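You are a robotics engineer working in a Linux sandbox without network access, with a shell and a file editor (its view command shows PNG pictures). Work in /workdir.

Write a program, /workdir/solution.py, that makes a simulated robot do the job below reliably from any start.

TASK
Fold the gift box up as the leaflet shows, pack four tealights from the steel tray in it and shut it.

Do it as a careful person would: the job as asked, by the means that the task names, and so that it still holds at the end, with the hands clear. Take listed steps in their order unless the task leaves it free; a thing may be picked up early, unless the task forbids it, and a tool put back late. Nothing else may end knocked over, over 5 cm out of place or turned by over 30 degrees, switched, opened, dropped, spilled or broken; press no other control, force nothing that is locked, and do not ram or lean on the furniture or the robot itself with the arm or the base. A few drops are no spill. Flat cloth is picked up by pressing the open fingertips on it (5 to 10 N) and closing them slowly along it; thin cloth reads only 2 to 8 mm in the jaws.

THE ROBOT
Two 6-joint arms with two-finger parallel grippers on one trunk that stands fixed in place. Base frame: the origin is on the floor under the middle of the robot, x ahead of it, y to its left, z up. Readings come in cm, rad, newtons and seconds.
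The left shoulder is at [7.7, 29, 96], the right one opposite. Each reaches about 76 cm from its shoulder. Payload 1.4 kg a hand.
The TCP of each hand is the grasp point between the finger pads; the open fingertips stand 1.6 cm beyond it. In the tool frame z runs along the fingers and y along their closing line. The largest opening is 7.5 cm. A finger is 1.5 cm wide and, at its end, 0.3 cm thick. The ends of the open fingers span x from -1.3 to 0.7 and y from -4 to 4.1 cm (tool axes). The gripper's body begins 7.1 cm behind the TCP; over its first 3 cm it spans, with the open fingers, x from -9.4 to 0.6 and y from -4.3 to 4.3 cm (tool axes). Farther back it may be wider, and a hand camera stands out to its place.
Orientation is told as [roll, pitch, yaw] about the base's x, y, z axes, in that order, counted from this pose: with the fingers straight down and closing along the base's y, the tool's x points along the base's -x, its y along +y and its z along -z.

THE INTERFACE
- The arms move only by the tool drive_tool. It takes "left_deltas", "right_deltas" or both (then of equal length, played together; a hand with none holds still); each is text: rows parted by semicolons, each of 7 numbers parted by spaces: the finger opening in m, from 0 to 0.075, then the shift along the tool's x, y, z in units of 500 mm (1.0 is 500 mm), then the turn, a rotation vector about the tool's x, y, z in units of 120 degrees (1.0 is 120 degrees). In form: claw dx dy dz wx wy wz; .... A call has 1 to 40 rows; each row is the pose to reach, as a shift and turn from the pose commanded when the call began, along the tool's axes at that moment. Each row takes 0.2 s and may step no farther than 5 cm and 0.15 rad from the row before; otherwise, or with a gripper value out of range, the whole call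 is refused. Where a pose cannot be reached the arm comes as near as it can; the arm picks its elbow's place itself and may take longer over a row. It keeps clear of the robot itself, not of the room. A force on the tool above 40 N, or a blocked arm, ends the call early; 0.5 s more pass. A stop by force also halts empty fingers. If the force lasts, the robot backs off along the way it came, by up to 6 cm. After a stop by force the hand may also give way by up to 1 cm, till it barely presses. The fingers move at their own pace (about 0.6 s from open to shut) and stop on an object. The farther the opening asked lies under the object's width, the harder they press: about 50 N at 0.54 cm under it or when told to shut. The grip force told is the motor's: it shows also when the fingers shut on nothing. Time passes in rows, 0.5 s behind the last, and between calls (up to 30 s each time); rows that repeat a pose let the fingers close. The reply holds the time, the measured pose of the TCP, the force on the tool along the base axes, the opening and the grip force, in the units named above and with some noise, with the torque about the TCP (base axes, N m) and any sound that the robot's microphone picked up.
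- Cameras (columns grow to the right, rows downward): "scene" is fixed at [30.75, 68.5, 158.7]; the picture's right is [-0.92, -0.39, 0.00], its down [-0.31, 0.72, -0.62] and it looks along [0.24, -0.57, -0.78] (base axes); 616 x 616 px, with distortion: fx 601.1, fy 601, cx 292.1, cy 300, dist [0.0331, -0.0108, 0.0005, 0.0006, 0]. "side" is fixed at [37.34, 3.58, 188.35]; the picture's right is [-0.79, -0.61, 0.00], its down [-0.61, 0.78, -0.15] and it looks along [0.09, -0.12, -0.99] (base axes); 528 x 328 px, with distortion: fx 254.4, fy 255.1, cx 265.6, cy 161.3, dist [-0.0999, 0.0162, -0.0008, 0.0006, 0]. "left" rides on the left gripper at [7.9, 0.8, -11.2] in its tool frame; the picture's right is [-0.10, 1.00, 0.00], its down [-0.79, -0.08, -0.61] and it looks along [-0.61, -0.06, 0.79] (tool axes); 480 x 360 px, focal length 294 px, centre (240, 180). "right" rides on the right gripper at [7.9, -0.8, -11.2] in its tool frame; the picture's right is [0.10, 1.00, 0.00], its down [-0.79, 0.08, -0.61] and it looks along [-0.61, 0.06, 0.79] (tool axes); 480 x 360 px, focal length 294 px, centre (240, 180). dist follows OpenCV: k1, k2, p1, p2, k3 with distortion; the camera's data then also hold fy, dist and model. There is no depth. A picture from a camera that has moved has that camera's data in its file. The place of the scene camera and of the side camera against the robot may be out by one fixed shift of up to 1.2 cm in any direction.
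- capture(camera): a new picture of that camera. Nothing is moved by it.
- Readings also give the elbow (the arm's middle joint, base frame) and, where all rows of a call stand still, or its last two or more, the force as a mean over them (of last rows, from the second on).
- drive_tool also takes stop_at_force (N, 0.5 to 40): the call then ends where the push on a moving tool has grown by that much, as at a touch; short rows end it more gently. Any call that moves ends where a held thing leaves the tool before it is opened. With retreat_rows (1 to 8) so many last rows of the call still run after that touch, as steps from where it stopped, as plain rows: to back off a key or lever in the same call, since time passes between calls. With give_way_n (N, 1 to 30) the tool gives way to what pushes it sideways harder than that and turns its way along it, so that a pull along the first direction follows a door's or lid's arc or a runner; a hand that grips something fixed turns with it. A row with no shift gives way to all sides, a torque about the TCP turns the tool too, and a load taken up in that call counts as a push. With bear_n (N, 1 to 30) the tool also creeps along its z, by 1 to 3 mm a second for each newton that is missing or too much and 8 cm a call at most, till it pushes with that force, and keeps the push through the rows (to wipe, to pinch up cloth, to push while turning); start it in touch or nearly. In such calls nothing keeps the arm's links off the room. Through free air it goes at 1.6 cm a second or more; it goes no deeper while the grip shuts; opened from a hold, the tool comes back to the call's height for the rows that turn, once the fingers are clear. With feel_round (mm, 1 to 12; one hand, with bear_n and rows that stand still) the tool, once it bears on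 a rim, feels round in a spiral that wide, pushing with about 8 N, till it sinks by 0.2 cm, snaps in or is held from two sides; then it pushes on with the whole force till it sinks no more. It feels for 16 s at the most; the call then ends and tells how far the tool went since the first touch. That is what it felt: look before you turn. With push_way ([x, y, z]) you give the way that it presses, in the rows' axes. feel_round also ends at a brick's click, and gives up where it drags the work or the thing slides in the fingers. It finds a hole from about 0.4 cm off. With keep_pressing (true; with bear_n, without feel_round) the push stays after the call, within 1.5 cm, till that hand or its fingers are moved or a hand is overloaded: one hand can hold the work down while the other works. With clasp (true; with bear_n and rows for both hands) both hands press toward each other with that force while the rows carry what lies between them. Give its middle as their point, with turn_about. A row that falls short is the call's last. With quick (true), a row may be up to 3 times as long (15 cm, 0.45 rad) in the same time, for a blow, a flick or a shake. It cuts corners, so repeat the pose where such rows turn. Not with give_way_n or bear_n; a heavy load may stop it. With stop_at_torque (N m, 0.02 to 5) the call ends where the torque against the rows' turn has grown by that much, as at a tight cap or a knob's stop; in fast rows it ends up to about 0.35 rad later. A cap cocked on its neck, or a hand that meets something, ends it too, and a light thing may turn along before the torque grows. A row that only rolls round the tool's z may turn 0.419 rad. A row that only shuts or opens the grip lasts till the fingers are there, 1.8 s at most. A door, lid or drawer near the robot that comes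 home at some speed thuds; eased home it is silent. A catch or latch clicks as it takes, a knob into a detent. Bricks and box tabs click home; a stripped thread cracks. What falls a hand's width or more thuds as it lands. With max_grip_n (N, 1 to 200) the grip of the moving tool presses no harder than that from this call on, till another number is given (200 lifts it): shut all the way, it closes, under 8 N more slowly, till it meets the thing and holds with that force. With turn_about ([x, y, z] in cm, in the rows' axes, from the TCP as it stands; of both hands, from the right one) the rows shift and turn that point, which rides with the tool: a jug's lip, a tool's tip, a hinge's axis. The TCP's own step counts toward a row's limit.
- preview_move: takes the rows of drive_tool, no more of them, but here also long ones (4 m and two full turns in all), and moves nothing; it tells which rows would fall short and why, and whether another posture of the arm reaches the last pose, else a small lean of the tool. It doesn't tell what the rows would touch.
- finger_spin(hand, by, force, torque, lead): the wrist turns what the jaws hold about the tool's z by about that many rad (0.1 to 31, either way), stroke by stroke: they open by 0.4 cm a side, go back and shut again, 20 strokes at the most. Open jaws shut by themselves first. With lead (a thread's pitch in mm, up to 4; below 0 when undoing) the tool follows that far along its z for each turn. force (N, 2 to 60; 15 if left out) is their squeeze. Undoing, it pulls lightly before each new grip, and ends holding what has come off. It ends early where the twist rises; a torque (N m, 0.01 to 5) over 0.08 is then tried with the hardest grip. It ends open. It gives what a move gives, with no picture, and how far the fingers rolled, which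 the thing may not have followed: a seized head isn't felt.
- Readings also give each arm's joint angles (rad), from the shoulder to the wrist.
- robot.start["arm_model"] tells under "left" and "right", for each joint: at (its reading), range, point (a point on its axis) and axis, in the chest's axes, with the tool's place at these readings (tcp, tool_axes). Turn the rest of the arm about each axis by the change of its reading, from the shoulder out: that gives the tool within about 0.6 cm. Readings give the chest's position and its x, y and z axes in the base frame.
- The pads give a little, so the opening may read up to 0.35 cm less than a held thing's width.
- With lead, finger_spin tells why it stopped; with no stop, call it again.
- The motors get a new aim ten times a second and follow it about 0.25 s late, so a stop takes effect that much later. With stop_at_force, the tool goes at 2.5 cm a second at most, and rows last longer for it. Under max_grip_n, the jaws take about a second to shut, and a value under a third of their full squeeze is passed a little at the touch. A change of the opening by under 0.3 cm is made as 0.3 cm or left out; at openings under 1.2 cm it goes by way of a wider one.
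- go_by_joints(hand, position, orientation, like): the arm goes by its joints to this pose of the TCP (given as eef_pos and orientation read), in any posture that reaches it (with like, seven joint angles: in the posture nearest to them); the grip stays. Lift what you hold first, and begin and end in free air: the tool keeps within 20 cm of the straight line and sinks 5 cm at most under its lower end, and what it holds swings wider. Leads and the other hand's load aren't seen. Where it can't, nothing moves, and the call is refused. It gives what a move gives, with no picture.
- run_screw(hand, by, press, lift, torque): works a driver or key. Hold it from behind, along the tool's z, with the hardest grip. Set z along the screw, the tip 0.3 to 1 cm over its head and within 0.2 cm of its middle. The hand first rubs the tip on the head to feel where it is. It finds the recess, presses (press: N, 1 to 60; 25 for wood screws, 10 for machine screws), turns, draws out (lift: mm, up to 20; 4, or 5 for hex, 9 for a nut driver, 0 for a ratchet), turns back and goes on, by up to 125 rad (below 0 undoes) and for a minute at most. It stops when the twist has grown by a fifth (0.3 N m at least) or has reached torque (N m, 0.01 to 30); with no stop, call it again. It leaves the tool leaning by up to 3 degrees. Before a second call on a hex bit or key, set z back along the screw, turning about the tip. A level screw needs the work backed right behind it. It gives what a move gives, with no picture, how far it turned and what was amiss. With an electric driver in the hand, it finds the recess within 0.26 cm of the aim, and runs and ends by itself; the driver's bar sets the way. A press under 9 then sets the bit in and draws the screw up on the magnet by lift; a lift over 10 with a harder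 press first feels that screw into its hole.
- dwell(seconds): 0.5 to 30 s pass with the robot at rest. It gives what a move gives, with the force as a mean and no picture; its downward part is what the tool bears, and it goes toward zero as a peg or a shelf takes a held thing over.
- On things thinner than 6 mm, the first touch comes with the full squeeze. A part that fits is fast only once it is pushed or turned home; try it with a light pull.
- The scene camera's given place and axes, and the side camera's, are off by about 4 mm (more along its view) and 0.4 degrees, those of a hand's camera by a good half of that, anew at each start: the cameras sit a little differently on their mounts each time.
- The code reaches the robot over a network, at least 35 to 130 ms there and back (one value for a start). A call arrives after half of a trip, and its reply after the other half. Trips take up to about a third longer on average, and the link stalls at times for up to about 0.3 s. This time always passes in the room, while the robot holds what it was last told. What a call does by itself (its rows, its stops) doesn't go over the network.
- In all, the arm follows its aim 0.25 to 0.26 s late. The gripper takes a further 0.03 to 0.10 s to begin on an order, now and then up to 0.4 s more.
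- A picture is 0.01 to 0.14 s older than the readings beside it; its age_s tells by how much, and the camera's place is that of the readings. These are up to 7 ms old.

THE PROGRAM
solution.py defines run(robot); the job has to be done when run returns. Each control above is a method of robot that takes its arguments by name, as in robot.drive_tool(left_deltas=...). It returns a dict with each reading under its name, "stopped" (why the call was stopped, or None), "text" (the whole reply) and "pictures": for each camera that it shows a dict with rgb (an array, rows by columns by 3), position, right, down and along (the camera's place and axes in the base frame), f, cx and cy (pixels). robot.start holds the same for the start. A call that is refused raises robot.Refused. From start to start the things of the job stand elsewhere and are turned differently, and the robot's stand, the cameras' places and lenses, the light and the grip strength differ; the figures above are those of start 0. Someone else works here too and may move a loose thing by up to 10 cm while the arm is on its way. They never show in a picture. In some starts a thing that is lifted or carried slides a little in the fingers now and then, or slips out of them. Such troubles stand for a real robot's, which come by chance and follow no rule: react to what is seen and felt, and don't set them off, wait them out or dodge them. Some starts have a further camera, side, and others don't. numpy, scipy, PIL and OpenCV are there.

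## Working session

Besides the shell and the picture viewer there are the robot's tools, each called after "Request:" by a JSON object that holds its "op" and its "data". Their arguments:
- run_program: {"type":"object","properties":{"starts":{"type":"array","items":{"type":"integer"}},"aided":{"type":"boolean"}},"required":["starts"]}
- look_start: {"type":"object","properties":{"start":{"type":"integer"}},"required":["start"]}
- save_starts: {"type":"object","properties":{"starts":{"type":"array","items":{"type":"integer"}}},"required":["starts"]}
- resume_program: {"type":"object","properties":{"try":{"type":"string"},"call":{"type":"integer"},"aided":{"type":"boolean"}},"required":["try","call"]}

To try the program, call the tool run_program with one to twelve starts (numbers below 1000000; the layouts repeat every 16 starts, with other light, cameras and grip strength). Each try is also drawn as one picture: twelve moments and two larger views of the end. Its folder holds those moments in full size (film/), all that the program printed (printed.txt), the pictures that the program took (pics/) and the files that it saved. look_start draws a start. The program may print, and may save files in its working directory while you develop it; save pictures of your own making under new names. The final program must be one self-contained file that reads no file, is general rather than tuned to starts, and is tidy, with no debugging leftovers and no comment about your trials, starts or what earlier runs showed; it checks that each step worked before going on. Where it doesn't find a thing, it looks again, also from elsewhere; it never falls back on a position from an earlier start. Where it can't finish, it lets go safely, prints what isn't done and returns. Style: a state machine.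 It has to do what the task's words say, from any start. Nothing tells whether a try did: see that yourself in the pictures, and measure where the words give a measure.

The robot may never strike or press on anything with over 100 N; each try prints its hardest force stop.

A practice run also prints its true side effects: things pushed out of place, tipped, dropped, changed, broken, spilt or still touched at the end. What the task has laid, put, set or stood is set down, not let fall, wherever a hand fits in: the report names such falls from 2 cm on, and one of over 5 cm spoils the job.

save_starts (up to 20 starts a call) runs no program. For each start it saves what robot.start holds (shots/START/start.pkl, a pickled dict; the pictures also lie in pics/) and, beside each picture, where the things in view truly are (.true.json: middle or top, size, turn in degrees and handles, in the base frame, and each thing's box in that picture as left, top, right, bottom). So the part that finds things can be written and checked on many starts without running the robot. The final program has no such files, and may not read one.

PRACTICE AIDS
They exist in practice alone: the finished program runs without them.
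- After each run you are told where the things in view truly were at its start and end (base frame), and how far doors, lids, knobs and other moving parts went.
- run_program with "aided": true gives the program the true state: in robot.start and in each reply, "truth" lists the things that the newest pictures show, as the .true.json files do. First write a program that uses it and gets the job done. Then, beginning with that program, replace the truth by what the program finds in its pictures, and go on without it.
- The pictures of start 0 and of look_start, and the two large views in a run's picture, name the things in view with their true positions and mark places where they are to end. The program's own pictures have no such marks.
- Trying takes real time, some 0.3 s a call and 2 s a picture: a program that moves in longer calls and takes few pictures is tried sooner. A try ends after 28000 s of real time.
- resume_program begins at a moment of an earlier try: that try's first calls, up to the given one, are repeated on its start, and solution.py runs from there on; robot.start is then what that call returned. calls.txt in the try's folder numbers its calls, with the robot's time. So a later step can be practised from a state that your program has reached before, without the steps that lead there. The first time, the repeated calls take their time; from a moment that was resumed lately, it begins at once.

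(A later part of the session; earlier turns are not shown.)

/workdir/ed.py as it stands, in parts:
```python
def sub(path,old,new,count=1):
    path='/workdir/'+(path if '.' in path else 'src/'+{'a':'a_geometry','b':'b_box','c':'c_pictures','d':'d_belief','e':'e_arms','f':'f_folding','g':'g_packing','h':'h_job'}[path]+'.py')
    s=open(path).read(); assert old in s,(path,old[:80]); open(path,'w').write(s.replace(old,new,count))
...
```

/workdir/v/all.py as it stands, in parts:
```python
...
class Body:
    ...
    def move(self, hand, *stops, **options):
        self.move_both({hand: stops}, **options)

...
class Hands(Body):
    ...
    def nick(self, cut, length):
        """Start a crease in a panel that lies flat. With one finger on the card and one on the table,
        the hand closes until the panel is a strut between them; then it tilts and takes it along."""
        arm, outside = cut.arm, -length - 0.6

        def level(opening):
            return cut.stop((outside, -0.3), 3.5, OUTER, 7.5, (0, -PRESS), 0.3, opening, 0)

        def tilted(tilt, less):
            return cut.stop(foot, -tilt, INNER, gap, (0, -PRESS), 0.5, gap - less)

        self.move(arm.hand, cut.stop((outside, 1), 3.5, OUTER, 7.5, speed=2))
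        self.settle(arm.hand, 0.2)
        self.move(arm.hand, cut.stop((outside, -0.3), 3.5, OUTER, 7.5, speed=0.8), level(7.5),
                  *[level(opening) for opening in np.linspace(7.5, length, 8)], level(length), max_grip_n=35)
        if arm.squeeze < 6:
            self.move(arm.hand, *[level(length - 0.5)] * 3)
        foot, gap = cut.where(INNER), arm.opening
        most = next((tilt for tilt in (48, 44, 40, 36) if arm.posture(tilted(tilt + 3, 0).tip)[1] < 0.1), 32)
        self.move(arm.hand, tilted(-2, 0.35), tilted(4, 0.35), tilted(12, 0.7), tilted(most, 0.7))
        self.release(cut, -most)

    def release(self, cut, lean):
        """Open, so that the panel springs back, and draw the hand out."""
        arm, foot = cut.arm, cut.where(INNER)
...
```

```bash
cd /workdir && cat src/h_job.py && cat dev.py
```

```text
# ---------------------------------------------------------------- the state machine

SIDES, WINGS = ("side+", "side-"), ("wing+", "wing-")
PLACES = [np.array([x, y, WAX]) for y in (-2.7, 3.5) for x in (-3.1, 3.1)]  # in the box's frame
TRAY_ASIDE = -39.5  # the y at which the tray is clear of the blank
VISITS = 12  # of one state, before the job is given up


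class Job(Hands):
    """Each state is a method that does what the belief shows to be lacking, and returns the next."""

    def __init__(self, robot):
        super().__init__(robot)
        self.goal = self.front_hand = self.lid_hand = None
        self.place = self.front_stop = None

    # -- helpers

    def survey(self, turn):
        """Look over the table with all cameras until two of them agree on the box."""
        belief = self.belief
        for x, y in ((42, 22), (46, 36), (36, 16)):
            for hand, sign in zip(HANDS, (1, -1)):
                self.rise(hand)
                self.parked.discard(hand)
                self.swing(hand, self.arms[hand].viewpoint(np.array([x, sign * y, belief.table]), 45))
            views = [self.view(name) for name in (*self.fixed_cameras, *HANDS)]
            belief.expect_box(belief.search(views, 36, turn), 1.5, 3)
            if sum(belief.see(view) for view in views) >= 2:
                return views
        raise Lost("the box is not to be seen")

    def recover(self, trouble):
        for hand in HANDS:
            if not self.holds_tealight(hand):
                self.let_go(hand)
        self.belief.expect_shift(0.6, 2)
        place, self.work_place = self.work_place, None
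        try:
            if isinstance(trouble, Lost):
                self.survey(32)
            if place is not None and not self.box_is_at(place):
                self.carry(place)
        finally:
            self.work_place = place

    def raise_side(self, hinges, enough=79):
        cut = min((Section(arm, hinge, along) for arm in self.arms.values() for hinge in hinges
                   for along in (-4, 0, 4)), key=lambda cut: cut.awkwardness + 0.05 * abs(cut.along))
        self.fold_up(cut, WALL, enough)

    def work_at(self, place):
        self.work_place = None
        if not self.box_is_at(place):
            self.carry(place)
        if not self.box_is_at(place):
            raise Failed("the box has not come to its place")
        self.work_place = place

    def hold_for_front(self):
        if self.lid_hand not in self.holding:
            arm = self.arms[self.front_hand]
            cut = Section(arm, "front")
            busy = [self.ear_stop(arm, "front ear" + tag, fold) for tag in "+-" for fold in (0, 90, 150)]
            busy += [cut.stop((-6, 3), -30), cut.stop((0, 1.5)), self.sweep_stop(cut, 83, 113)]
            self.hold_floor(self.lid_hand, [stop.tip for stop in busy])

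    def lights_in_box(self):
        """The tealights that show when the right hand looks into the box, in the box's frame."""
        self.approach("right", self.arms["right"].viewpoint(self.belief.box[:3, 3], 35), 7)
        view = self.look("right")
        return [apply(inverse(self.belief.box), point) for point in self.tealights(view)]

    def spare_tealight(self):
        """One that stands outside the box: in the tray, or wherever it has got to."""
        box, tray = self.belief.box, self.tray[:3, 3]
        for point in (tray, tray + (0, 12, 0), (tray + box[:3, 3]) / 2, box[:3, 3] - (0, 10, 0),
                      tray - (10, 0, 0), tray + (8, 0, 0)):
            self.approach("right", self.arms["right"].viewpoint(point, 36), 7)
            lights = [light for light in self.tealights(self.view("right"))
                      if np.abs(apply(inverse(box), light)[:2]).max() > HALF_LENGTH]
            if lights:
                return min(lights, key=self.arms["right"].radius)
        raise Failed("no more tealights are to be seen")

    def lid_is_shut(self):
        back, lid = self.back_angles()
        return back > 80 and back + lid > 173

    # -- states

    def find_things(self):
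        belief = self.belief
        self.park("right")
        views = self.survey(180)
        lights = [light for view in views for light in view.find_tealights(belief.camera(view)[0], belief.table + WAX)]
        self.tray = shift(*np.median(lights, 0)) if lights else shift(belief.box[0, 3], -22, belief.table)
        # The box is worked on between the arms, its lid to one side, no farther out than the blank lay.
        lid_right = belief.box[1, 1] < 0
        self.front_hand, self.lid_hand = HANDS if lid_right else HANDS[::-1]
        ahead = np.concatenate([apply(belief.box, panel.corners)[:, 0] for panel in PANELS.values()])
        x = np.clip(min(ahead.min() + 9, ahead.max() - 10.5), 36.7, 41.5)
        self.goal = pose(rz(180 * lid_right), (x, 6 if lid_right else -4.5, belief.table))
        return self.move_tray_aside

    def move_tray_aside(self):
        self.locate_tray("right")
        x, _, z = self.tray[:3, 3]
        aside = pose(rz(90 * round(azimuth(self.tray[:, 0]) / 90)), (np.clip(x, 39, 45), TRAY_ASIDE, z))
        if self.tray[1, 3] + TRAY_HALF * np.abs(self.tray[1, :2]).sum() < TRAY_ASIDE + TRAY_HALF + 1.5:
            return self.raise_first_side
        self.slide_tray("right", aside)
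        return self.move_tray_aside

    def raise_first_side(self):
        """Far enough to serve as a handle."""
        self.raise_side([hinge for hinge in SIDES if self.belief.angles[hinge] > 8] or SIDES, 55)
        return self.raise_far_side

    def raise_far_side(self):
        hinge = max(SIDES, key=lambda hinge: side_of(hinge) * self.goal[0, 0])
        if self.belief.angles[hinge] < 77:
            self.work_at(shift(y=22 - self.goal[1, 3]) @ self.goal)
            self.raise_side([hinge])
        return self.raise_near_side

    def raise_near_side(self):
        self.work_at(self.goal)
        for hinge in SIDES:
            if self.belief.angles[hinge] < 77:
                self.raise_side([hinge])
        return self.fold_front_ears

    def fold_front_ears(self):
        self.hold_for_front()
        for tag in "+-":
            if self.belief.angles["front ear" + tag] < 70:
                self.fold_ear(self.front_hand, "front ear" + tag, 70)
        for hinge in SIDES:
            if self.belief.angles[hinge] < 78:
                self.right_wall(self.front_hand, hinge)
                return self.fold_front_ears
        return self.raise_front_wall

    def raise_front_wall(self):
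        if self.front_angles()[0] > 25:
            return self.roll_front_wall
        self.hold_for_front()
        self.sweep_front(self.front_hand)
        return self.raise_front_wall

    def roll_front_wall(self):
        front, roll = self.front_angles()
        if front > 82 and roll > 165:
            return self.fold_back_ears
        self.hold_for_front()
        self.tuck_front(self.front_hand)
        return self.roll_front_wall

    def fold_back_ears(self):
        self.holding.discard(self.lid_hand)
        self.hold_front(self.front_hand)
        for tag in "+-":
            if self.belief.angles["back ear" + tag] < 76:
                self.fold_ear(self.lid_hand, "back ear" + tag, 76)
        self.let_go(self.front_hand)
        return self.raise_wings

    def raise_wings(self):
        for hinge in WINGS:
            if self.belief.angles[hinge] < 86:
                self.fold_up(Section(self.arms[self.lid_hand], hinge, 22.5), WING, 86)
        return self.raise_flap

    def raise_flap(self):
        # Only the spring of this crease keeps the lid shut, so it is not laid over.
        self.fold_up(Section(self.arms[self.lid_hand], "flap"), FLAP, 44, 110, 0.5)
        return self.pack

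    def pack(self):
        if not self.holds_tealight("right"):
            lights = [p for p in self.lights_in_box() if np.abs(p[:2]).max() < HALF_LENGTH]
            if len(lights) >= 4:
                return self.raise_lid
            rooms = [min([np.linalg.norm(p - place) for p in lights] + [5.6]) for place in PLACES]
            self.place = PLACES[int(np.argmax(rooms))]
            self.take_tealight("right", self.spare_tealight())
        self.set_tealight("right", self.place)
        return self.pack

    def raise_lid(self):
        back, lid = self.back_angles()
        if back > 33:
            return self.shut_lid
        if self.front_hand not in self.holding:
            self.front_stop = self.stop_front(self.front_hand)
        if on_lid(back, lid, LID)[1] < 1.5:
            self.lift_by_wing(self.lid_hand)
        else:
            self.sweep_lid(self.lid_hand)
        return self.raise_lid

    def shut_lid(self):
        if self.lid_is_shut():
            return self.make_room
        if self.front_hand not in self.holding:
            self.front_stop = self.stop_front(self.front_hand)
            self.approach(self.lid_hand, self.lid_section(self.lid_hand).stop((-21, 22), 15).tip, 7.5)
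            self.look(self.lid_hand)
        self.close_lid(self.lid_hand, self.front_stop)
        return self.shut_lid

    def make_room(self):
        self.work_place = None
        if self.tray_home is None:
            return self.check
        edge = self.tray_home[1, 3] + TRAY_HALF * np.abs(self.tray_home[1, :2]).sum()
        lack = edge + 2 + HALF_LENGTH - self.belief.box[1, 3]
        if lack < 0:
            return self.return_tray
        self.push_box("right", lack + 2)
        return self.make_room

    def return_tray(self):
        self.locate_tray("right")
        distance, angle = apart(self.tray, self.tray_home)
        if distance < 2.5 and np.degrees(angle) < 12:
            return self.check
        self.slide_tray("right", self.tray_home)
        return self.return_tray

    def check(self):
        for hand in HANDS:
            self.park(hand)
        return None


def run(robot):
    job = Job(robot)
    state, trouble, visits = job.find_things, None, Counter()
    while state is not None:
        visits[state] += 1
        if visits[state] > VISITS:
            print(f"Not done: {state.__name__.replace('_', ' ')} and what follows ({trouble}).")
            return
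        try:
            if trouble is not None:
                job.recover(trouble)
            state, trouble = state(), None
        except (Failed, robot.Refused) as error:
            trouble = error
    print("Done.")
"""Development wrapper (not part of the solution)."""
import glob, pickle, os, sys, time, traceback
SRC=''.join(open(f).read() for f in sorted(glob.glob('/workdir/src/*.py')))
START=int(os.getcwd().split('start')[-1]) if 'start' in os.getcwd() else -1
ALL=os.path.abspath('all.py') if START>=0 else '/workdir/v/all.py'
open(ALL,'w').write(SRC)
exec(compile(SRC,ALL,'exec'),globals())
np.set_printoptions(linewidth=220,suppress=True,precision=2)
TRUE={'front wall':'front','wall top':'rim','inner wall':'inner','back wall':'back','lid':'lid','lid flap':'flap','right side':'side+','left side':'side-','right front ear':'front ear+','left front ear':'front ear-','right back ear':'back ear+','left back ear':'back ear-','right lid wing':'wing+','left lid wing':'wing-'}
def short(n): return n.replace('front ear','fe').replace('back ear','be').replace('side','s').replace('wing','w').replace('front','fr').replace('inner','in').replace('back','bk').replace('flap','fl')
def where(k=3):
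    st=[f.name for f in traceback.extract_stack() if f.filename==ALL and f.name not in('run','call','play','move','move_both','trace','steps','view')]
    return '/'.join(st[-k:])
class Enough(BaseException): pass
class Spy:
    """Wraps the robot: counts calls, keeps the truth."""
    def __init__(s,robot,n=0):
        s.r=robot; s.start=robot.start; s.Refused=robot.Refused; s.n=n; s.truth={}; s.lights=[]; s.last=robot.start; s.job=None; s.before={}
        s.trace=open('trace.txt','w',buffering=1); s.note(robot.start); s.picture=None
    def note(s,r):
        if 't' in r: s.last=r
        for t in r.get('truth') or []: s.truth[t['name']]=dict(t,n=s.n)
        if r.get('truth'): s.lights=[t for t in r['truth'] if t['name']=='tealight']
        txt=[l for l in r.get('text','').split('\n') if l.strip() and not l.startswith(('t:','left_','right_','chest','truth')) and 'so far' not in l and 'picture' not in l and 'joints allow' not in l and l.strip()!='taken']
        if txt or r.get('stopped'): print('   [%d] %s !!'%(s.n,where(2)),[t[:170].replace('; the commanded pose is now the measured one','') for t in txt] or r.get('stopped'))
    def __getattr__(s,k):
        def f(**a):
            s.n+=1; r=getattr(s.r,k)(**a); s.note(r)
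            if k=='capture': s.picture=r['pictures'][a['camera']]
            elif s.job is not None:
                line='[%d] %.0f %s'%(s.n,s.last['t'],where(2))+('' if k=='drive_tool' else ' '+k[:5]); I=inverse(s.job.belief.box); g=lambda v:','.join('%.1f'%x for x in v)
                line=line.replace('press_down','pd').replace('fold_up/','')
                for h in HANDS:
                    if h+'_deltas' in a or a.get('hand')==h:
                        arm=s.job.arms[h]; arm.read(r); p=(I@arm.tip)[:3,3]; d=(I@arm.aimed_tip)[:3,3]
                        line+=' %s %s err %s g%.1f N%.0f F%.0f'%(h[0],g(p),g(p-d),arm.opening,arm.squeeze,np.linalg.norm(r[h+'_force']))
                now=s.now(); ch=' '.join('%s=%.0f'%(short(h),v) for h,v in now.items() if abs(v-s.before.get(h,0))>0.9); s.before.update({h:v for h,v in now.items() if abs(v-s.before.get(h,0))>0.9})
                b=s.box(); print(line,'|',ch,*(['|',b] if b!=s.before.get('box') else []),file=s.trace); s.before['box']=b
            return r
        return f
    def now(s): return {TRUE[n[9:]]:t['now'] for n,t in sorted(s.truth.items()) if 'now' in t and n[9:] in TRUE}
    def fresh(s,h): return any(TRUE.get(n[9:])==h and t['n']==s.n for n,t in s.truth.items())
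    def box(s):
        b=s.truth.get('gift box'); return '' if not b else '%.1f %.1f %.0f'%(*b['centre'][:2],b['yaw'])+(' tilt %s'%b['tilt'] if b['tilt'] else '')
def draw(belief,view,k=1):
    im=cv2.resize(view.rgb[:,:,::-1],None,fx=k,fy=k,interpolation=cv2.INTER_CUBIC).copy()
    e,idx,_,noise=belief.edge_rows(view)
    if len(idx):
        off,ok=view.find_edges(*e,4); ok&=np.abs(off)<0.6*noise+0.6
        for a,c,o in zip(e[0],e[2],ok): cv2.circle(im,tuple(((a+.5)*k*8).astype(int)-4),9,[(0,160,0),(255,0,0),(0,255,255),(255,255,0)][c] if o else (0,0,255),-1,cv2.LINE_AA,3)
    return im
def compare(b,now,box,said=None,fresh=lambda h:True):
    out=''
    if box: out='box %.1f %.1f %.0f z%.1f |'%(*(b.x[:2]-box['centre'][:2]),wrap(np.degrees(b.x[2])-box['yaw']),b.table-74)
    for h,a in b.angles.items():
        t=now.get(h); bad=t is not None and fresh(h) and abs(a-t)>(6 if h not in('rim','inner') else 15)
        if (bad or abs(a-(said or {}).get(h,0))>4):
            out+=' %s=%.0f~%.0f'%(short(h),a,b.doubt(h))+('' if t is None else '(%.0f%s)'%(t,'' if fresh(h) else '?'))+'*'*int(bad)
            if said is not None: said[h]=a
    return out
_see,_fit,_view=Belief.see,Belief.fit,Body.view
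SAID={}; SPY=None; FITS=[]
def fit(self,view):
    r=_fit(self,view); FITS.append((r[0].sum(),r[1].sum())); return r
def see(self,*views):
    if SPY is None: return _see(self,*views)
    os.makedirs('looks',exist_ok=True); FITS.clear(); spy=SPY; view=views[-1]; n=view.n
    pickle.dump(dict(name=view.name,picture=view.picture,joints=view.joints,gaps=view.gaps,more=[(v.name,v.picture,v.joints,v.gaps) for v in views[:-1]],belief={k:v for k,v in self.__dict__.items()},now=view.now,fresh=view.fresh,box=spy.truth.get('gift box'),where=where(4),lights=spy.lights),open('looks/%03d.pkl'%n,'wb'))
    t=time.process_time(); ok=_see(self,*views); best=max(FITS,key=lambda f:f[0]-.6*f[1])
    cv2.imwrite('looks/%03d.jpg'%n,np.hstack([draw(self,v) for v in views if v.rgb.shape==view.rgb.shape]))
    print('[%d] %s %s %d/%d x%d%s'%(n,where(2).replace('/look',''),view.name[0:2],*best,len(FITS),'' if ok else ' LOST'),compare(self,view.now,spy.truth.get('gift box'),SAID,lambda h:any(h in v.fresh for v in views)))
    return ok
def view(self,name):
    v=_view(self,name); v.n=SPY.n; v.picture=SPY.picture; v.now=SPY.now(); v.fresh=[h for h in HINGES if SPY.fresh(h)]; return v
Belief.see,Belief.fit,Body.view=see,fit,view
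_tray=find_tray
def find_tray(view,camera,near,table):
    m=_tray(view,camera,near,table); t=SPY.truth.get('steel tray') if SPY else None
    if SPY:
        os.makedirs('looks',exist_ok=True); pickle.dump(dict(name=view.name,picture=view.picture,camera=camera,near=near,table=table,tray=t),open('looks/tray%03d.pkl'%view.n,'wb'))
        print('[%d] tray'%SPY.n,None if m is None else '%.1f %.1f %.0f'%(*m[:2,3],azimuth(m[:,0])),'true',t and (t['centre'][:2],t['yaw']))
    return m
_lights=Hands.tealights
def tealights(self,view,height=None):
    L=_lights(self,view,height); T=[np.array(t['centre']) for t in SPY.lights]
    os.makedirs('looks',exist_ok=True); pickle.dump(dict(name=view.name,picture=view.picture,camera=self.belief.camera(view)[0],height=height,table=self.belief.table,lights=SPY.lights),open('looks/lights%03d.pkl'%view.n,'wb'))
    print('[%d] %s lights %d/%d'%(SPY.n,where(1),len(L),len(T)),*['%.1f,%.1f'%tuple(min((p-t for t in T),key=lambda d:np.linalg.norm(d[:2]))[:2]) for p in L if T]); return L
Hands.tealights=tealights
def checkpoint(job,name):
    r=job.robot; job.robot=None; os.makedirs('cp',exist_ok=True)
    pickle.dump((job,name,r.n,r.truth),open('cp/%03d_%s.pkl'%(r.n,name),'wb')); job.robot=r
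def restore(path,robot):
    global SPY
    job,name,n,truth=pickle.load(open(path,'rb')); SPY=job.robot=Spy(robot,n); SPY.truth={**truth,**SPY.truth}; SPY.job=job
    for k,v in Job(SPY).__dict__.items(): job.__dict__.setdefault(k,v)
    return job,name
def drive(job,state,until=None,troubles=3,limit=2500,repeats=4):
    """The solution's own loop, with a log."""
    spy=job.robot; trouble=None; visits=Counter(); t0=time.time()
    try:
        while state is not None and state.__name__!=until:
            name=state.__name__; visits[name]+=1
            if visits[name]>repeats+5*(name=='pack') or spy.last['t']>limit: print('ENOUGH in',name); break
            try:
                if trouble is not None: job.recover(trouble)
                checkpoint(job,name); print('== %s (call %d, t %.0f, real %.0f)'%(name,spy.n,spy.last['t'],time.time()-t0))
                state,trouble=state(),None
            except (Failed,spy.Refused) as e:
                trouble=e; troubles-=1; print('TROUBLE',type(e).__name__,e,'in','/'.join(f.name for f in traceback.extract_tb(e.__traceback__)[1:4]))
                if troubles<0: break
        if state is not None and trouble is None: checkpoint(job,state.__name__)
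    except Exception: traceback.print_exc(file=sys.stdout)
    print('END',state and state.__name__,'call',spy.n,'t %.0f real %.0f'%(spy.last['t'],time.time()-t0),' '.join('%s=%.0f'%(short(h),v) for h,v in spy.now().items()),'|',spy.box())
def begin(robot):
    global SPY
    SPY=Spy(robot); job=SPY.job=Job(SPY); return job
if START>=0: sys.stdout=open('log.txt','w',buffering=1)
def at_look(run,n,robot):
    """Resume at call n-1 of a run, where call n was a look."""
    cps=[p for p in sorted(glob.glob('/workdir/runs/%s/cp/*.pkl'%run),key=lambda p:int(os.path.basename(p).split('_')[0])) if int(os.path.basename(p).split('_')[0])<n]
    job,name=restore(cps[-1],robot); SPY.n=n-1
    look=pickle.load(open('/workdir/runs/%s/looks/%03d.pkl'%(run,n),'rb')); job.belief.__dict__.update(look['belief'])
    for h,arm in job.arms.items():
        arm.read(robot.start); arm.restart(); arm.chain=job.belief.chains[h] if hasattr(job.belief,'chains') else arm.chain
    job.parked.discard(look['name'])
    return job,name
```

```bash
cd /workdir && python - <<'E'
from ed import *
sub('f','''        self.move(arm.hand, tilted(-2, 0.35), tilted(4, 0.35), tilted(12, 0.7), tilted(most, 0.7))
        self.release(cut, -most)
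''','''        self.move(arm.hand, tilted(-2, 0.35), tilted(4, 0.35), tilted(12, 0.7), tilted(most, 0.7))
        held = arm.squeeze > 2
        self.release(cut, -most)
        return held
''')
E
cat ed.py; cat src/g_packing.py
```

```text
def sub(path,old,new,count=1):
    path='/workdir/'+(path if '.' in path else 'src/'+{'a':'a_geometry','b':'b_box','c':'c_pictures','d':'d_belief','e':'e_arms','f':'f_folding','g':'g_packing','h':'h_job'}[path]+'.py')
    s=open(path).read(); assert old in s,(path,old[:80]); open(path,'w').write(s.replace(old,new,count))
def swap(path,start,end,new):
    path='/workdir/'+(path if '.' in path else 'src/'+{'a':'a_geometry','b':'b_box','c':'c_pictures','d':'d_belief','e':'e_arms','f':'f_folding','g':'g_packing','h':'h_job'}[path]+'.py')
    s=open(path).read(); a=s.index(start); b=len(s) if end is None else s.index(end,a+1); open(path,'w').write(s[:a]+new+s[b:])

    # -- the lid

    def back_angles(self):
        angles = self.belief.angles
        return angles["back"], angles["lid"]

    def expect_back(self, *pairs):
        self.belief.guesses = [{"back": back, "lid": lid} for back, lid in pairs]
        self.belief.expect_shift(0.6, 2)

    def lid_section(self, hand):
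        return Section(self.arms[hand], "back", samples=[(-8, 0), (-8, 30), (3, 30)])

    def stop_front(self, hand):
        """Stand shut fingers before the front wall, so that the box cannot slide that way."""
        cut = Section(self.arms[hand], "front", samples=[(0, 18), (0, 35)])
        self.approach(hand, cut.stop((-3, 12), 10).tip, 0)
        self.look(hand)
        self.move(hand, cut.stop((-2.5, 8), 35), cut.stop((-2, 3), 35), cut.stop((-0.6, 3), 35, speed=1))
        self.holding.add(hand)
        return cut

    def lift_by_wing(self, hand):
        """Lift the lid by a wing, so that its end stays off the table."""
        belief = self.belief
        cut = min((Section(self.arms[hand], hinge, 24, [(0, 0)]) for hinge in ("wing+", "wing-")),
                  key=lambda cut: cut.awkwardness)

        def stop(lift, gap=0):
            wing = panel_poses(belief.box, {**belief.angles, "back": 0.8 * lift, "lid": 0.2 * lift})[cut.hinge]
            point = apply(wing, (side_of(cut.hinge) * (PANELS["wing+"].pivot[0] + 1.9), 24, CARD / 2))
            upright = cut.stop((0, 0), 90 - belief.angles[cut.hinge]).tip[:3, :3]
            return Stop(pose(rotation(belief.box[:3, 0] * np.radians(0.67 * lift)) @ upright, point), gap, speed=2)

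        self.approach(hand, backed_off(stop(0), 9).tip, 4)
        self.look(hand)
        self.expect_back((12, 0), (0, 0), (25, 3))
        self.move(hand, backed_off(stop(0, 4), 7), backed_off(stop(0, 4), 4), stop(0, 4))
        self.settle(hand)
        self.grip(hand, 0, 12)
        self.move(hand, *[stop(lift) for lift in (10, 20, 30, 40)])
        self.move(hand, stop(52), stop(65))
        self.wait(2)
        self.move(hand, *[stop(lift) for lift in (52, 40, 28)])
        self.grip(hand, 4, 12)
        self.move(hand, backed_off(stop(28, 4), 6))
        self.approach(hand, self.lid_section(hand).stop((-19, 19), 10).tip, 7.5)
        self.look(hand)

    def sweep_lid(self, hand):
        """Slide a finger under the lid's end and sweep the back wall upright."""
        cut = self.lid_section(hand)
        self.approach(hand, cut.stop((-19, 19), 10).tip, 7.5)
        self.look(hand)
        back, lid = self.back_angles()
        x, z = on_lid(back, lid, LID)
        low = max(0.5, z - 2.5)
        self.expect_back((45, 10), (back, lid), (30, 5), (55, 20), (60, 40))
        self.move(hand, *[cut.stop(point, 50, OUTER, 7.5, speed=speed) for point, speed in (
            ((x - 4, z + 7), 3), ((x - 2.5, low), 1.5), ((x + 2, low), 1.5))])
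        way = ((back + 10, 8, 50, 14.3), (max(back + 15, 35), 11, 50, 14), (55, 12, 50, 13.8),
               (75, 14, 48, 13.5), (88, 24, 45, 13.2), (90, 36, 42, 13))
        self.move(hand, *[cut.stop(on_lid(b, l, along), lean, OUTER, 7.5, 0.5 * heading(b + l + 90), 2)
                          for b, l, lean, along in way])
        self.wait(1.5)
        self.move(hand, cut.stop(on_lid(80, 22, 13), 45, OUTER, 7.5, speed=2),
                  cut.stop(on_lid(55, 15, 13.5), 48, OUTER, 7.5, speed=2),
                  cut.stop(on_lid(55, 15, 13.5) + [-11, 2], 50, OUTER, 7.5))
        self.look(hand)

    def close_lid(self, hand, front):
        """One hand, astride the back corner, brings the lid down. The other, which waits in the
        section `front`, folds the flap in and stays at the rim as a shoehorn for it."""
        belief, helper, cut = self.belief, front.arm.hand, self.lid_section(hand)

        def astride(back, lid, push=0.0, speed=1.5, off=0.0):
            lean = np.interp(back + lid, (65, 90, 120, 157, 180), (50, 42, 38, 34, 14))
            inward = heading(back + lid + 90)
            off += CARD / 2 + 0.35 * max(0, inward @ [cos(lean), sin(lean)])
            point = on_lid(back, lid, np.interp(back + lid, (157, 180), (6.3, 6.9)), off)
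            return cut.stop(point, lean, INNER, 7.5, push * inward, speed)

        def at_flap(lid, flap, offset, push=0.0, speed=1.2):
            x, z = on_panels([90, lid, flap], [WALL, LID, FLAP], 0)
            return front.stop(np.array([2 * HALF_LENGTH - x, z]) - offset, 18, force=(push, 0), speed=speed)

        def at_rim(x, z, push=0.0):
            return front.stop((x, z), 22, force=(push, 0), speed=0.8)

        back, lid = self.back_angles()
        upright = max(lid + 10, 25)
        self.parked.discard(hand)
        self.move(hand, cut.stop((-24, 14), 45, gap=7.5))
        self.expect_back((50, 50), (45, 15), (65, 55), (55, 30), (90, 90), (80, 75))
        self.move(hand, astride(back, lid, speed=2.5, off=3), astride(back, lid, off=0.5),
                  astride((back + 90) / 2, (lid + upright) / 2, 1), astride(90, upright, 1))
        self.move(hand, *[astride(90, fold, 2) for fold in np.linspace(upright, 67, 4)[1:]])
        self.settle(hand)
        self.move(helper, front.stop((-3, 3), 35), front.stop((-4, 8.5), 18))
        self.settle(helper)
        belief.guesses = [{"lid": fold} for fold in (64, 54, 74)]
        belief.expect_angle("back", 90, 1)
        belief.loosen(3, "flap")
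        self.look(helper)
        lid, flap = belief.angles["lid"], belief.angles["flap"]
        self.expect_back((90, 92), (50, 55), (80, 75), (65, 55), (90, 80), (45, 25))
        belief.expect_angle("flap", 70, 12)
        self.move(helper, at_flap(lid, flap, (1.3, 1.1)), at_flap(lid, flap, (0.3, 1.0), 1),
                  *[at_flap(lid, fold, (0.3, 1.0), 3) for fold in np.linspace(flap, 100, 4)[1:]])
        self.move_both({hand: [astride(90, 72, 4, 0.5)], helper: [at_flap(69, 103, (0.3, 1.0), 4, 0.8)]})
        self.move_both({hand: [astride(90, 79, 6, 0.5)], helper: [at_rim(1.3, 5.0, 4)]})
        self.move(hand, astride(90, 88, 13, 0.5))
        self.wait(1)
        self.move_both({hand: [astride(90, 90, 10, 0.5)], helper: [at_rim(0.4, 6.0), at_rim(-2.5, 6.2)]})
        self.wait(1.5)
        self.move(hand, astride(90, 90), astride(90, 90, off=2.5),
                  cut.stop((-3, 14), 25, gap=7.5), cut.stop((-16, 22), 15, gap=7.5))
        self.move(helper, front.stop((-5, 12), 18))
        self.holding.discard(helper)
        self.look(helper)

    def push_box(self, hand, distance):
        """Push the shut box to the robot's left, with two fingers on its wall."""
        belief = self.belief

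        def stop(travel, height, speed=2.5):
            yaw = azimuth(belief.box[:3, 1] * np.sign(belief.box[1, 1]))
            point = belief.box[:3, 3] + rz(yaw) @ [travel - HALF_LENGTH - 1.3, 0, height]
            return Stop(pose(attitude(yaw, 25), point), 7.5, speed=speed)

        self.approach(hand, stop(-3, 13).tip, 7.5)
        self.look(hand)
        goal = shift(*(stop(distance, 0).tip - stop(0, 0).tip)[:2, 3]) @ belief.box
        self.move(hand, stop(-2, 9), stop(-2, 2.8), stop(distance, 2.8, 1), stop(distance - 2, 2.8),
                  stop(distance - 3, 13))
        belief.expect_box(goal, 1.0, 4)
        self.look(hand)

    # -- the tray and the tealights

    def tealights(self, view, height=None):
        self.belief.see_fingertips(view)
        height = self.belief.table + WAX if height is None else height
        return view.find_tealights(self.belief.camera(view)[0], height)

    def see_tray(self, hand):
        """Whether the tray shows in the hand's camera, near where it is believed to be."""
        view = self.view(hand)
        self.belief.see_fingertips(view)
        found = find_tray(view, self.belief.camera(view)[0], self.tray, self.belief.table)
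        if found is not None:
            self.tray = found
        return found is not None

    def locate_tray(self, hand):
        """Look at the tray from above, if need be from several sides."""
        for aside in ((0, 0, 0), (0, 8, 0), (0, -8, 0), (-7, 0, 0)):
            self.approach(hand, self.arms[hand].viewpoint(self.tray[:3, 3] + aside, 40), 0)
            if self.see_tray(hand):
                return
        raise Failed("the tray is not to be seen")

    def slide_tray(self, hand, goal):
        """Take the tray by the middle of one side of its rim and slide it to a place."""
        arm, tray = self.arms[hand], self.tray
        grasps = [pose(rz(side)) @ pose(attitude(fin, lean), (TRAY_HALF - 0.3, 0, 0))
                  for side, fin, lean in product((0, 90, 180, 270), (90, -90), (0, 15, 30))]
        grasp = min(grasps, key=lambda grasp: arm.awkwardness(tray @ grasp, goal @ grasp) + 3 * grasp[2, 2])
        self.approach(hand, tray @ grasp @ shift(3, 0, -15), 0)
        if not self.see_tray(hand) or apart(self.tray, tray)[0] > 3:
            raise Failed("the tray is not where it was")
        start = Stop(self.tray @ grasp, 4.5, speed=1)
        self.move(hand, backed_off(start, 8), backed_off(start, 3))
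        self.settle(hand)
        self.move(hand, start, raised(start, -1.5, 1))
        level = shift(z=arm.tip[2, 3] + 0.2 - start.tip[2, 3])
        start, end = Stop(level @ start.tip, 4.5), Stop(level @ goal @ grasp, 0, speed=2)
        self.move(hand, start)
        self.grip(hand, 0)
        if not 0.07 < arm.opening < 0.9:
            raise Failed("the tray's rim is not between the fingers")
        if self.tray_home is None:
            self.tray_home = self.tray
        try:
            self.move(hand, end)
            self.settle(hand)
        finally:
            self.tray = inverse(level) @ arm.tip @ inverse(grasp)
        self.grip(hand, 3.5)
        self.move(hand, backed_off(Stop(end.tip), 10))

    def holds_tealight(self, hand):
        arm = self.arms[hand]
        return arm.gap == 0 and 1.5 < arm.opening < 5.6 and arm.squeeze > 3

    def over(self, hand, point, height, gap, speed=2.5):
        return Stop(self.arms[hand].reaching(np.r_[point[:2], self.belief.table + height], 28), gap, speed=speed)

    def take_tealight(self, hand, light):
        for _ in range(3):
            self.move(hand, backed_off(self.over(hand, light, 1, 7), 11, 3.5))
            seen = self.tealights(self.view(hand))
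            if not seen:
                raise Failed("the tealight is not where it was")
            nearest = min(seen, key=lambda point: np.linalg.norm(point - light))
            moved, light = np.linalg.norm(nearest - light) > 2.5, nearest
            if not moved:
                break
        self.move(hand, backed_off(self.over(hand, light, 1, 7), 2.8), self.over(hand, light, 0.8, 7, 1.2))
        self.settle(hand)
        self.grip(hand, 0, 12)
        if not self.holds_tealight(hand):
            raise Failed("the fingers have missed the tealight")

    def set_tealight(self, hand, place):
        """Carry the tealight just over the walls and stand it at a place on the box's floor."""
        arm, belief, height = self.arms[hand], self.belief, 8.0
        self.move(hand, self.over(hand, arm.tip[:3, 3], height, 0),
                  self.over(hand, apply(belief.box, place), height, 0, 3), through=False)
        view = self.look(hand)
        offsets = [point - arm.tip[:3, 3] for point in self.tealights(view, arm.tip[2, 3] + 1.3)]
        offset = min(offsets + [np.full(3, 9.0)], key=np.linalg.norm)
        point = apply(belief.box, place) - offset * (np.linalg.norm(offset[:2]) < 2)
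        self.move(hand, self.over(hand, point, 6.8, 0), self.over(hand, point, 3.4, 0), through=False)
        self.settle(hand)
        self.move(hand, self.over(hand, point, 0.55, 0, 1), through=False)
        if arm.tip[2, 3] > belief.table + 2.6:
            raise Failed("something is under the tealight")
        self.grip(hand, 6.2)
        self.move(hand, self.over(hand, point, 11, 6.2))
```

Request:
{"op": "run_program", "data": {"starts": [2,5,8,11], "aided": true}}

```text
start 2: the program ran to its end; ended at 199 s after 125 calls; force stops 1, the hardest at 40 N; side effects: gift tray was pushed out of place; picture: runs/079_start2/film.png
truly, at the start (base frame, cm): gift box middle [32.5, 18.7, 74.1], turned 6.0 degrees; tealight middle [30.2, -35.4, 75.4], turned 116.0 degrees; gift box inside top [32.5, 18.9, 74.3], turned 6.0 degrees; tealight middle [38.9, -37.6, 75.4], turned 76.0 degrees; tealight middle [40.9, -29.6, 75.4], turned 96.0 degrees; tealight middle [32.2, -27.4, 75.4], turned 136.0 degrees; steel tray middle [35.5, -32.5, 74.6], turned -104.0 degrees; gift box inner wall middle [34.3, 2.3, 74.1], turned to 0.0 degrees (shut 90.0, open 0.0); gift box left front ear middle [23.3, 6.4, 74.1], turned to -0.0 degrees (shut 90.0, open 0.0); gift box wall top middle [34.0, 5.0, 74.1], turned to -0.0 degrees (shut 90.0, open 0.0); gift box front wall middle [33.7, 7.7, 74.1], turned to -0.0 degrees (shut 90.0, open 0.0); gift box left side middle [22.0, 17.6, 74.1], turned to -0.0 degrees (shut 90.0, open 0.0); gift box right front ear middle [44.3, 8.7, 74.1], turned to -0.0 degrees (shut 90.0, open 0.0); gift box right side middle [43.0, 19.9, 74.1], turned to 0.0 degrees (shut 90.0, open 0.0); leaflet middle [61.3, 8.7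, 87.3], turned -106.0 degrees; gift box left back ear middle [20.8, 28.5, 74.1], turned to 0.0 degrees (shut 90.0, open 0.0)
truly, at the end (base frame, cm): gift box middle [36.6, -4.9, 74.2], turned -2.0 degrees; tealight middle [34.2, -42.7, 75.4], turned 128.0 degrees; gift box inside top [36.6, -4.7, 74.3], turned -2.0 degrees; tealight middle [43.2, -43.1, 75.4], turned 88.0 degrees; tealight middle [43.5, -34.9, 75.4], turned 108.0 degrees; tealight middle [34.5, -34.6, 75.4], turned 148.0 degrees; gift box left side middle [28.3, -4.6, 76.6], turned to 86.5 degrees (shut 90.0, open 0.0); gift box left back ear middle [28.1, 6.4, 76.5], turned to -10.5 degrees (shut 90.0, open 0.0); gift box left front ear middle [27.4, -15.8, 76.5], turned to -10.3 degrees (shut 90.0, open 0.0); gift box back wall middle [36.9, 6.2, 74.2], turned to 0.0 degrees (shut 90.0, open 0.0); gift box front wall middle [36.2, -15.9, 74.2], turned to 0.2 degrees (shut 90.0, open 0.0); gift box wall top middle [36.1, -18.7, 74.2], turned to 0.1 degrees (shut 90.0, open 0.0); gift box right side middle [45.1, -5.2, 76.5], turned to 79.5 degrees (shut 90.0, open 0.0); gift box inner wall middle [36.0, -21.4, 74.2], turned to 0.0 degrees (shut 90.0, open 0.0); gift box left lid wing middle [27.7, 17.4, 74.2], turned to 0.1 degrees (shut 90.0, open 0.0); gift box right back ear middle [45.5, 5.9, 76.5], turned to -0.9 degrees (shut 90.0, open 0.0)
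truly, parts that move: gift box inner wall turns from 90 (shut) to 0 (open) degrees: 0 at the start, 0 to 0 on the way, 0 at the end; gift box left front ear turns from 90 (shut) to 0 (open) degrees: -0 at the start, -28.5 to 0.2 on the way, -10.3 at the end; gift box wall top turns from 90 (shut) to 0 (open) degrees: -0 at the start, -0 to 0.1 on the way, 0.1 at the end; gift box front wall turns from 90 (shut) to 0 (open) degrees: -0 at the start, -0.3 to 0.2 on the way, 0.2 at the end; gift box left side turns from 90 (shut) to 0 (open) degrees: -0 at the start, -0 to 148.8 on the way, 86.5 at the end; gift box right front ear turns from 90 (shut) to 0 (open) degrees: -0 at the start, -6.6 to -0 on the way, -0.9 at the end; gift box right side turns from 90 (shut) to 0 (open) degrees: 0 at the start, 0 to 139.1 on the way, 79.5 at the end; gift box left back ear turns from 90 (shut) to 0 (open) degrees: 0 at the start, -28.9 to 1.3 on the way, -10.5 at the end

start 5: the program ran to its end; ended at 119 s after 83 calls; force stops 1, the hardest at 40 N; side effects: gift tray was pushed out of place; picture: runs/079_start5/film.png
truly, at the start (base frame, cm): gift box middle [29.9, 38.0, 74.1], turned -162.0 degrees; tealight middle [34.6, -19.3, 75.4], turned 21.0 degrees; gift box inside top [29.9, 37.8, 74.3], turned -162.0 degrees; tealight middle [42.3, -16.4, 75.4], turned 41.0 degrees; tealight middle [39.1, -8.0, 75.4], turned 81.0 degrees; tealight middle [31.4, -10.9, 75.4], turned 61.0 degrees; steel tray middle [36.9, -13.6, 74.6], turned -159.0 degrees; gift box lid flap middle [39.9, 7.9, 74.1], turned to 0.0 degrees (shut 90.0, open 0.0); gift box right lid wing middle [27.8, 14.2, 74.1], turned to 0.0 degrees (shut 90.0, open 0.0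); gift box right back ear middle [23.4, 24.2, 74.1], turned to 0.0 degrees (shut 90.0, open 0.0); gift box back wall middle [33.4, 27.5, 74.1], turned to -0.0 degrees (shut 90.0, open 0.0); gift box lid middle [36.7, 17.5, 74.1], turned to 0.0 degrees (shut 90.0, open 0.0); gift box right side middle [19.9, 34.7, 74.1], turned to 0.0 degrees (shut 90.0, open 0.0); gift box left lid wing middle [45.9, 20.2, 74.1], turned to 0.0 degrees (shut 90.0, open 0.0); gift box left back ear middle [43.4, 30.9, 74.1], turned to 0.0 degrees (shut 90.0, open 0.0); gift box left side middle [39.9, 41.4, 74.1], turned to 0.0 degrees (shut 90.0, open 0.0)
truly, at the end (base frame, cm): gift box middle [39.4, 7.8, 74.2], turned -180.0 degrees; tealight middle [35.7, -45.0, 75.4], turned -3.0 degrees; gift box inside top [39.4, 7.6, 74.3], turned -180.0 degrees; tealight middle [43.8, -45.4, 75.4], turned 17.0 degrees; tealight middle [44.2, -36.4, 75.4], turned 57.0 degrees; tealight middle [36.1, -35.9, 75.4], turned 39.0 degrees; gift box right side middle [28.9, 7.7, 74.2], turned to 0.0 degrees (shut 90.0, open 0.0); gift box back wall middle [39.5, -3.3, 74.2], turned to -0.0 degrees (shut 90.0, open 0.0); gift box left side middle [48.0, 7.8, 76.5], turned to 79.1 degrees (shut 90.0, open 0.0); gift box right back ear middle [29.0, -3.3, 74.2], turned to 0.7 degrees (shut 90.0, open 0.0); gift box left back ear middle [48.2, -3.2, 76.5], turned to -1.1 degrees (shut 90.0, open 0.0); gift box front wall middle [39.3, 18.9, 74.2], turned to 0.8 degrees (shut 90.0, open 0.0); gift box right front ear middle [28.8, 18.9, 74.2], turned to 1.2 degrees (shut 90.0, open 0.0); gift box wall top middle [39.3, 21.6, 74.2], turned to 0.2 degrees (shut 90.0, open 0.0); gift box left front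 ear middle [48.0, 19.1, 76.5], turned to -1.1 degrees (shut 90.0, open 0.0); gift box inner wall middle [39.3, 24.3, 74.3], turned to 0.1 degrees (shut 90.0, open 0.0)
truly, parts that move: gift box lid flap turns from 90 (shut) to 0 (open) degrees: 0 at the start, 0 to 0 on the way, 0 at the end; gift box right lid wing turns from 90 (shut) to 0 (open) degrees: 0 at the start, 0 to 0 on the way, 0 at the end; gift box right back ear turns from 90 (shut) to 0 (open) degrees: 0 at the start, 0 to 0.8 on the way, 0.7 at the end; gift box back wall turns from 90 (shut) to 0 (open) degrees: -0 at the start, -1.7 to -0 on the way, -0 at the end; gift box lid turns from 90 (shut) to 0 (open) degrees: 0 at the start, -0.7 to 0 on the way, 0 at the end; gift box right side turns from 90 (shut) to 0 (open) degrees: 0 at the start, 0 to 0 on the way, 0 at the end; gift box left lid wing turns from 90 (shut) to 0 (open) degrees: 0 at the start, 0 to 0 on the way, 0 at the end; gift box left back ear turns from 90 (shut) to 0 (open) degrees: 0 at the start, -3.9 to 0 on the way, -1.1 at the end

start 8: the program ran to its end; ended at 54 s after 50 calls; force stops 2, the hardest at 40 N; side effects: gift tray was pushed out of place; gift is still touched; gift right side is still touched; picture: runs/079_start8/film.png
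truly, at the start (base frame, cm): gift box middle [49.7, 36.2, 74.1], turned -156.0 degrees; tealight middle [48.1, -16.2, 75.4], turned 110.0 degrees; gift box inside top [49.8, 36.0, 74.3], turned -156.0 degrees; tealight middle [42.8, -22.4, 75.4], turned 90.0 degrees; tealight middle [49.7, -28.2, 75.4], turned 50.0 degrees; tealight middle [55.0, -22.0, 75.4], turned 70.0 degrees; steel tray middle [48.9, -22.2, 74.6], turned -130.0 degrees; gift box right back ear middle [44.5, 21.8, 74.1], turned to 0.0 degrees (shut 90.0, open 0.0); gift box right lid wing middle [49.7, 12.2, 74.1], turned to 0.0 degrees (shut 90.0, open 0.0); gift box right side middle [40.0, 31.9, 74.1], turned to -0.0 degrees (shut 90.0, open 0.0); gift box back wall middle [54.1, 26.0, 74.1], turned to -0.0 degrees (shut 90.0, open 0.0); gift box lid middle [58.4, 16.3, 74.1], turned to 0.0 degrees (shut 90.0, open 0.0); gift box right front ear middle [35.6, 42.2, 74.1], turned to -0.0 degrees (shut 90.0, open 0.0); gift box lid flap middle [62.4, 7.1, 74.1], turned to 0.0 degrees (shut 90.0, open 0.0)
truly, at the end (base frame, cm): gift box middle [49.8, 36.1, 74.1], turned -157.0 degrees; tealight middle [40.7, -34.9, 75.4], turned 150.0 degrees; gift box inside top [49.9, 36.0, 74.3], turned -157.0 degrees; tealight middle [40.6, -43.1, 75.4], turned 130.0 degrees; tealight middle [49.6, -43.1, 75.4], turned 90.0 degrees; tealight middle [49.7, -34.9, 75.4], turned 109.0 degrees; gift box right side middle [40.1, 32.0, 74.2], turned to 0.5 degrees (shut 90.0, open 0.0); gift box right front ear middle [35.7, 42.3, 74.2], turned to 0.1 degrees (shut 90.0, open 0.0); gift box back wall middle [54.2, 25.9, 74.2], turned to 0.1 degrees (shut 90.0, open 0.0); gift box front wall middle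 [45.5, 46.3, 74.2], turned to 0.3 degrees (shut 90.0, open 0.0); gift box wall top middle [44.4, 48.8, 74.2], turned to -0.0 degrees (shut 90.0, open 0.0); gift box inner wall middle [43.4, 51.3, 74.2], turned to -0.0 degrees (shut 90.0, open 0.0); gift box left side middle [59.6, 40.3, 74.2], turned to 0.0 degrees (shut 90.0, open 0.0); gift box right lid wing middle [49.6, 12.2, 74.2], turned to 0.0 degrees (shut 90.0, open 0.0); gift box left back ear middle [63.9, 30.1, 74.2], turned to 0.0 degrees (shut 90.0, open 0.0); gift box left front ear middle [55.1, 50.6, 74.2], turned to 0.1 degrees (shut 90.0, open 0.0)
truly, parts that move: gift box right back ear turns from 90 (shut) to 0 (open) degrees: 0 at the start, 0 to 0 on the way, 0 at the end; gift box right lid wing turns from 90 (shut) to 0 (open) degrees: 0 at the start, 0 to 0 on the way, 0 at the end; gift box right side turns from 90 (shut) to 0 (open) degrees: -0 at the start, -0 to 0.9 on the way, 0.5 at the end; gift box back wall turns from 90 (shut) to 0 (open) degrees: -0 at the start, -0 to 0.1 on the way, 0.1 at the end; gift box lid turns from 90 (shut) to 0 (open) degrees: 0 at the start, 0 to 0 on the way, -0 at the end; gift box right front ear turns from 90 (shut) to 0 (open) degrees: -0 at the start, -0 to 0.1 on the way, 0.1 at the end; gift box lid flap turns from 90 (shut) to 0 (open) degrees: 0 at the start, 0 to 0 on the way, 0 at the end; gift box front wall turns from 90 (shut) to 0 (open) degrees: -0 at the start, -0 to 0.3 on the way, 0.3 at the end

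start 11: the program ran to its end; ended at 304 s after 189 calls; force stops 1, the hardest at 40 N; side effects: gift tray was pushed out of place; picture: runs/079_start11/film.png
truly, at the start (base frame, cm): gift box middle [43.1, 37.1, 74.1], turned 164.0 degrees; tealight middle [35.3, -7.2, 75.4], turned -141.0 degrees; gift box inside top [43.1, 37.0, 74.3], turned 164.0 degrees; tealight middle [28.9, -12.4, 75.4], turned -121.0 degrees; tealight middle [34.6, -19.4, 75.4], turned -81.0 degrees; tealight middle [41.0, -14.2, 75.4], turned -101.0 degrees; gift box lid middle [37.3, 16.3, 74.1], turned to 0.0 degrees (shut 90.0, open 0.0); gift box right lid wing middle [28.0, 18.6, 74.1], turned to 0.0 degrees (shut 90.0, open 0.0); steel tray middle [35.0, -13.3, 74.6], turned 39.0 degrees; gift box back wall middle [40.1, 26.5, 74.1], turned to -0.0 degrees (shut 90.0, open 0.0); gift box right back ear middle [30.0, 29.4, 74.1], turned to 0.0 degrees (shut 90.0, open 0.0); gift box lid flap middle [34.6, 6.6, 74.1], turned to 0.0 degrees (shut 90.0, open 0.0); gift box left lid wing middle [46.4, 13.4, 74.1], turned to 0.0 degrees (shut 90.0, open 0.0); gift box left back ear middle [50.3, 23.7, 74.1], turned to 0.0 degrees (shut 90.0, open 0.0); gift box right side middle [33.0, 40.0, 74.1], turned to 0.0 degrees (shut 90.0, open 0.0); gift box left side middle [53.3, 34.3, 74.1], turned to 0.0 degrees (shut 90.0, open 0.0)
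truly, at the end (base frame, cm): gift box middle [37.5, 6.4, 74.2], turned 180.0 degrees; tealight middle [43.7, -35.9, 75.4], turned 179.0 degrees; gift box inside top [37.5, 6.2, 74.3], turned 180.0 degrees; tealight middle [35.5, -35.9, 75.4], turned -161.0 degrees; tealight middle [35.5, -44.9, 75.4], turned -120.0 degrees; tealight middle [43.7, -44.9, 75.4], turned -140.0 degrees; gift box right side middle [29.2, 6.4, 76.6], turned to 85.0 degrees (shut 90.0, open 0.0); gift box right back ear middle [28.9, -4.6, 76.5], turned to -5.8 degrees (shut 90.0, open 0.0); gift box right front ear middle [28.9, 17.6, 76.5], turned to -5.7 degrees (shut 90.0, open 0.0); gift box back wall middle [37.5, -4.7, 74.2], turned to 0.0 degrees (shut 90.0, open 0.0); gift box front wall middle [37.6, 17.5, 74.2], turned to 0.1 degrees (shut 90.0, open 0.0); gift box wall top middle [37.6, 20.2, 74.2], turned to -0.0 degrees (shut 90.0, open 0.0); gift box left side middle [45.9, 6.3, 76.6], turned to 86.0 degrees (shut 90.0, open 0.0); gift box inner wall middle [37.6, 22.9, 74.2], turned to -0.0 degrees (shut 90.0, open 0.0); gift box right lid wing middle [27.9, -15.5, 74.2], turned to 0.1 degrees (shut 90.0, open 0.0); gift box left back ear middle [46.1, -4.7, 76.5], turned to -6.9 degrees (shut 90.0, open 0.0)
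truly, parts that move: gift box lid turns from 90 (shut) to 0 (open) degrees: 0 at the start, 0 to 0 on the way, 0 at the end; gift box right lid wing turns from 90 (shut) to 0 (open) degrees: 0 at the start, 0 to 0.1 on the way, 0.1 at the end; gift box back wall turns from 90 (shut) to 0 (open) degrees: -0 at the start, -0.3 to 0.3 on the way, 0 at the end; gift box right back ear turns from 90 (shut) to 0 (open) degrees: 0 at the start, -21.3 to 0.7 on the way, -5.8 at the end; gift box lid flap turns from 90 (shut) to 0 (open) degrees: 0 at the start, 0 to 0 on the way, 0 at the end; gift box left lid wing turns from 90 (shut) to 0 (open) degrees: 0 at the start, 0 to 0 on the way, 0 at the end; gift box left back ear turns from 90 (shut) to 0 (open) degrees: 0 at the start, -23.3 to 0.6 on the way, -6.9 at the end; gift box right side turns from 90 (shut) to 0 (open) degrees: 0 at the start, 0 to 145.8 on the way, 85 at the end
```

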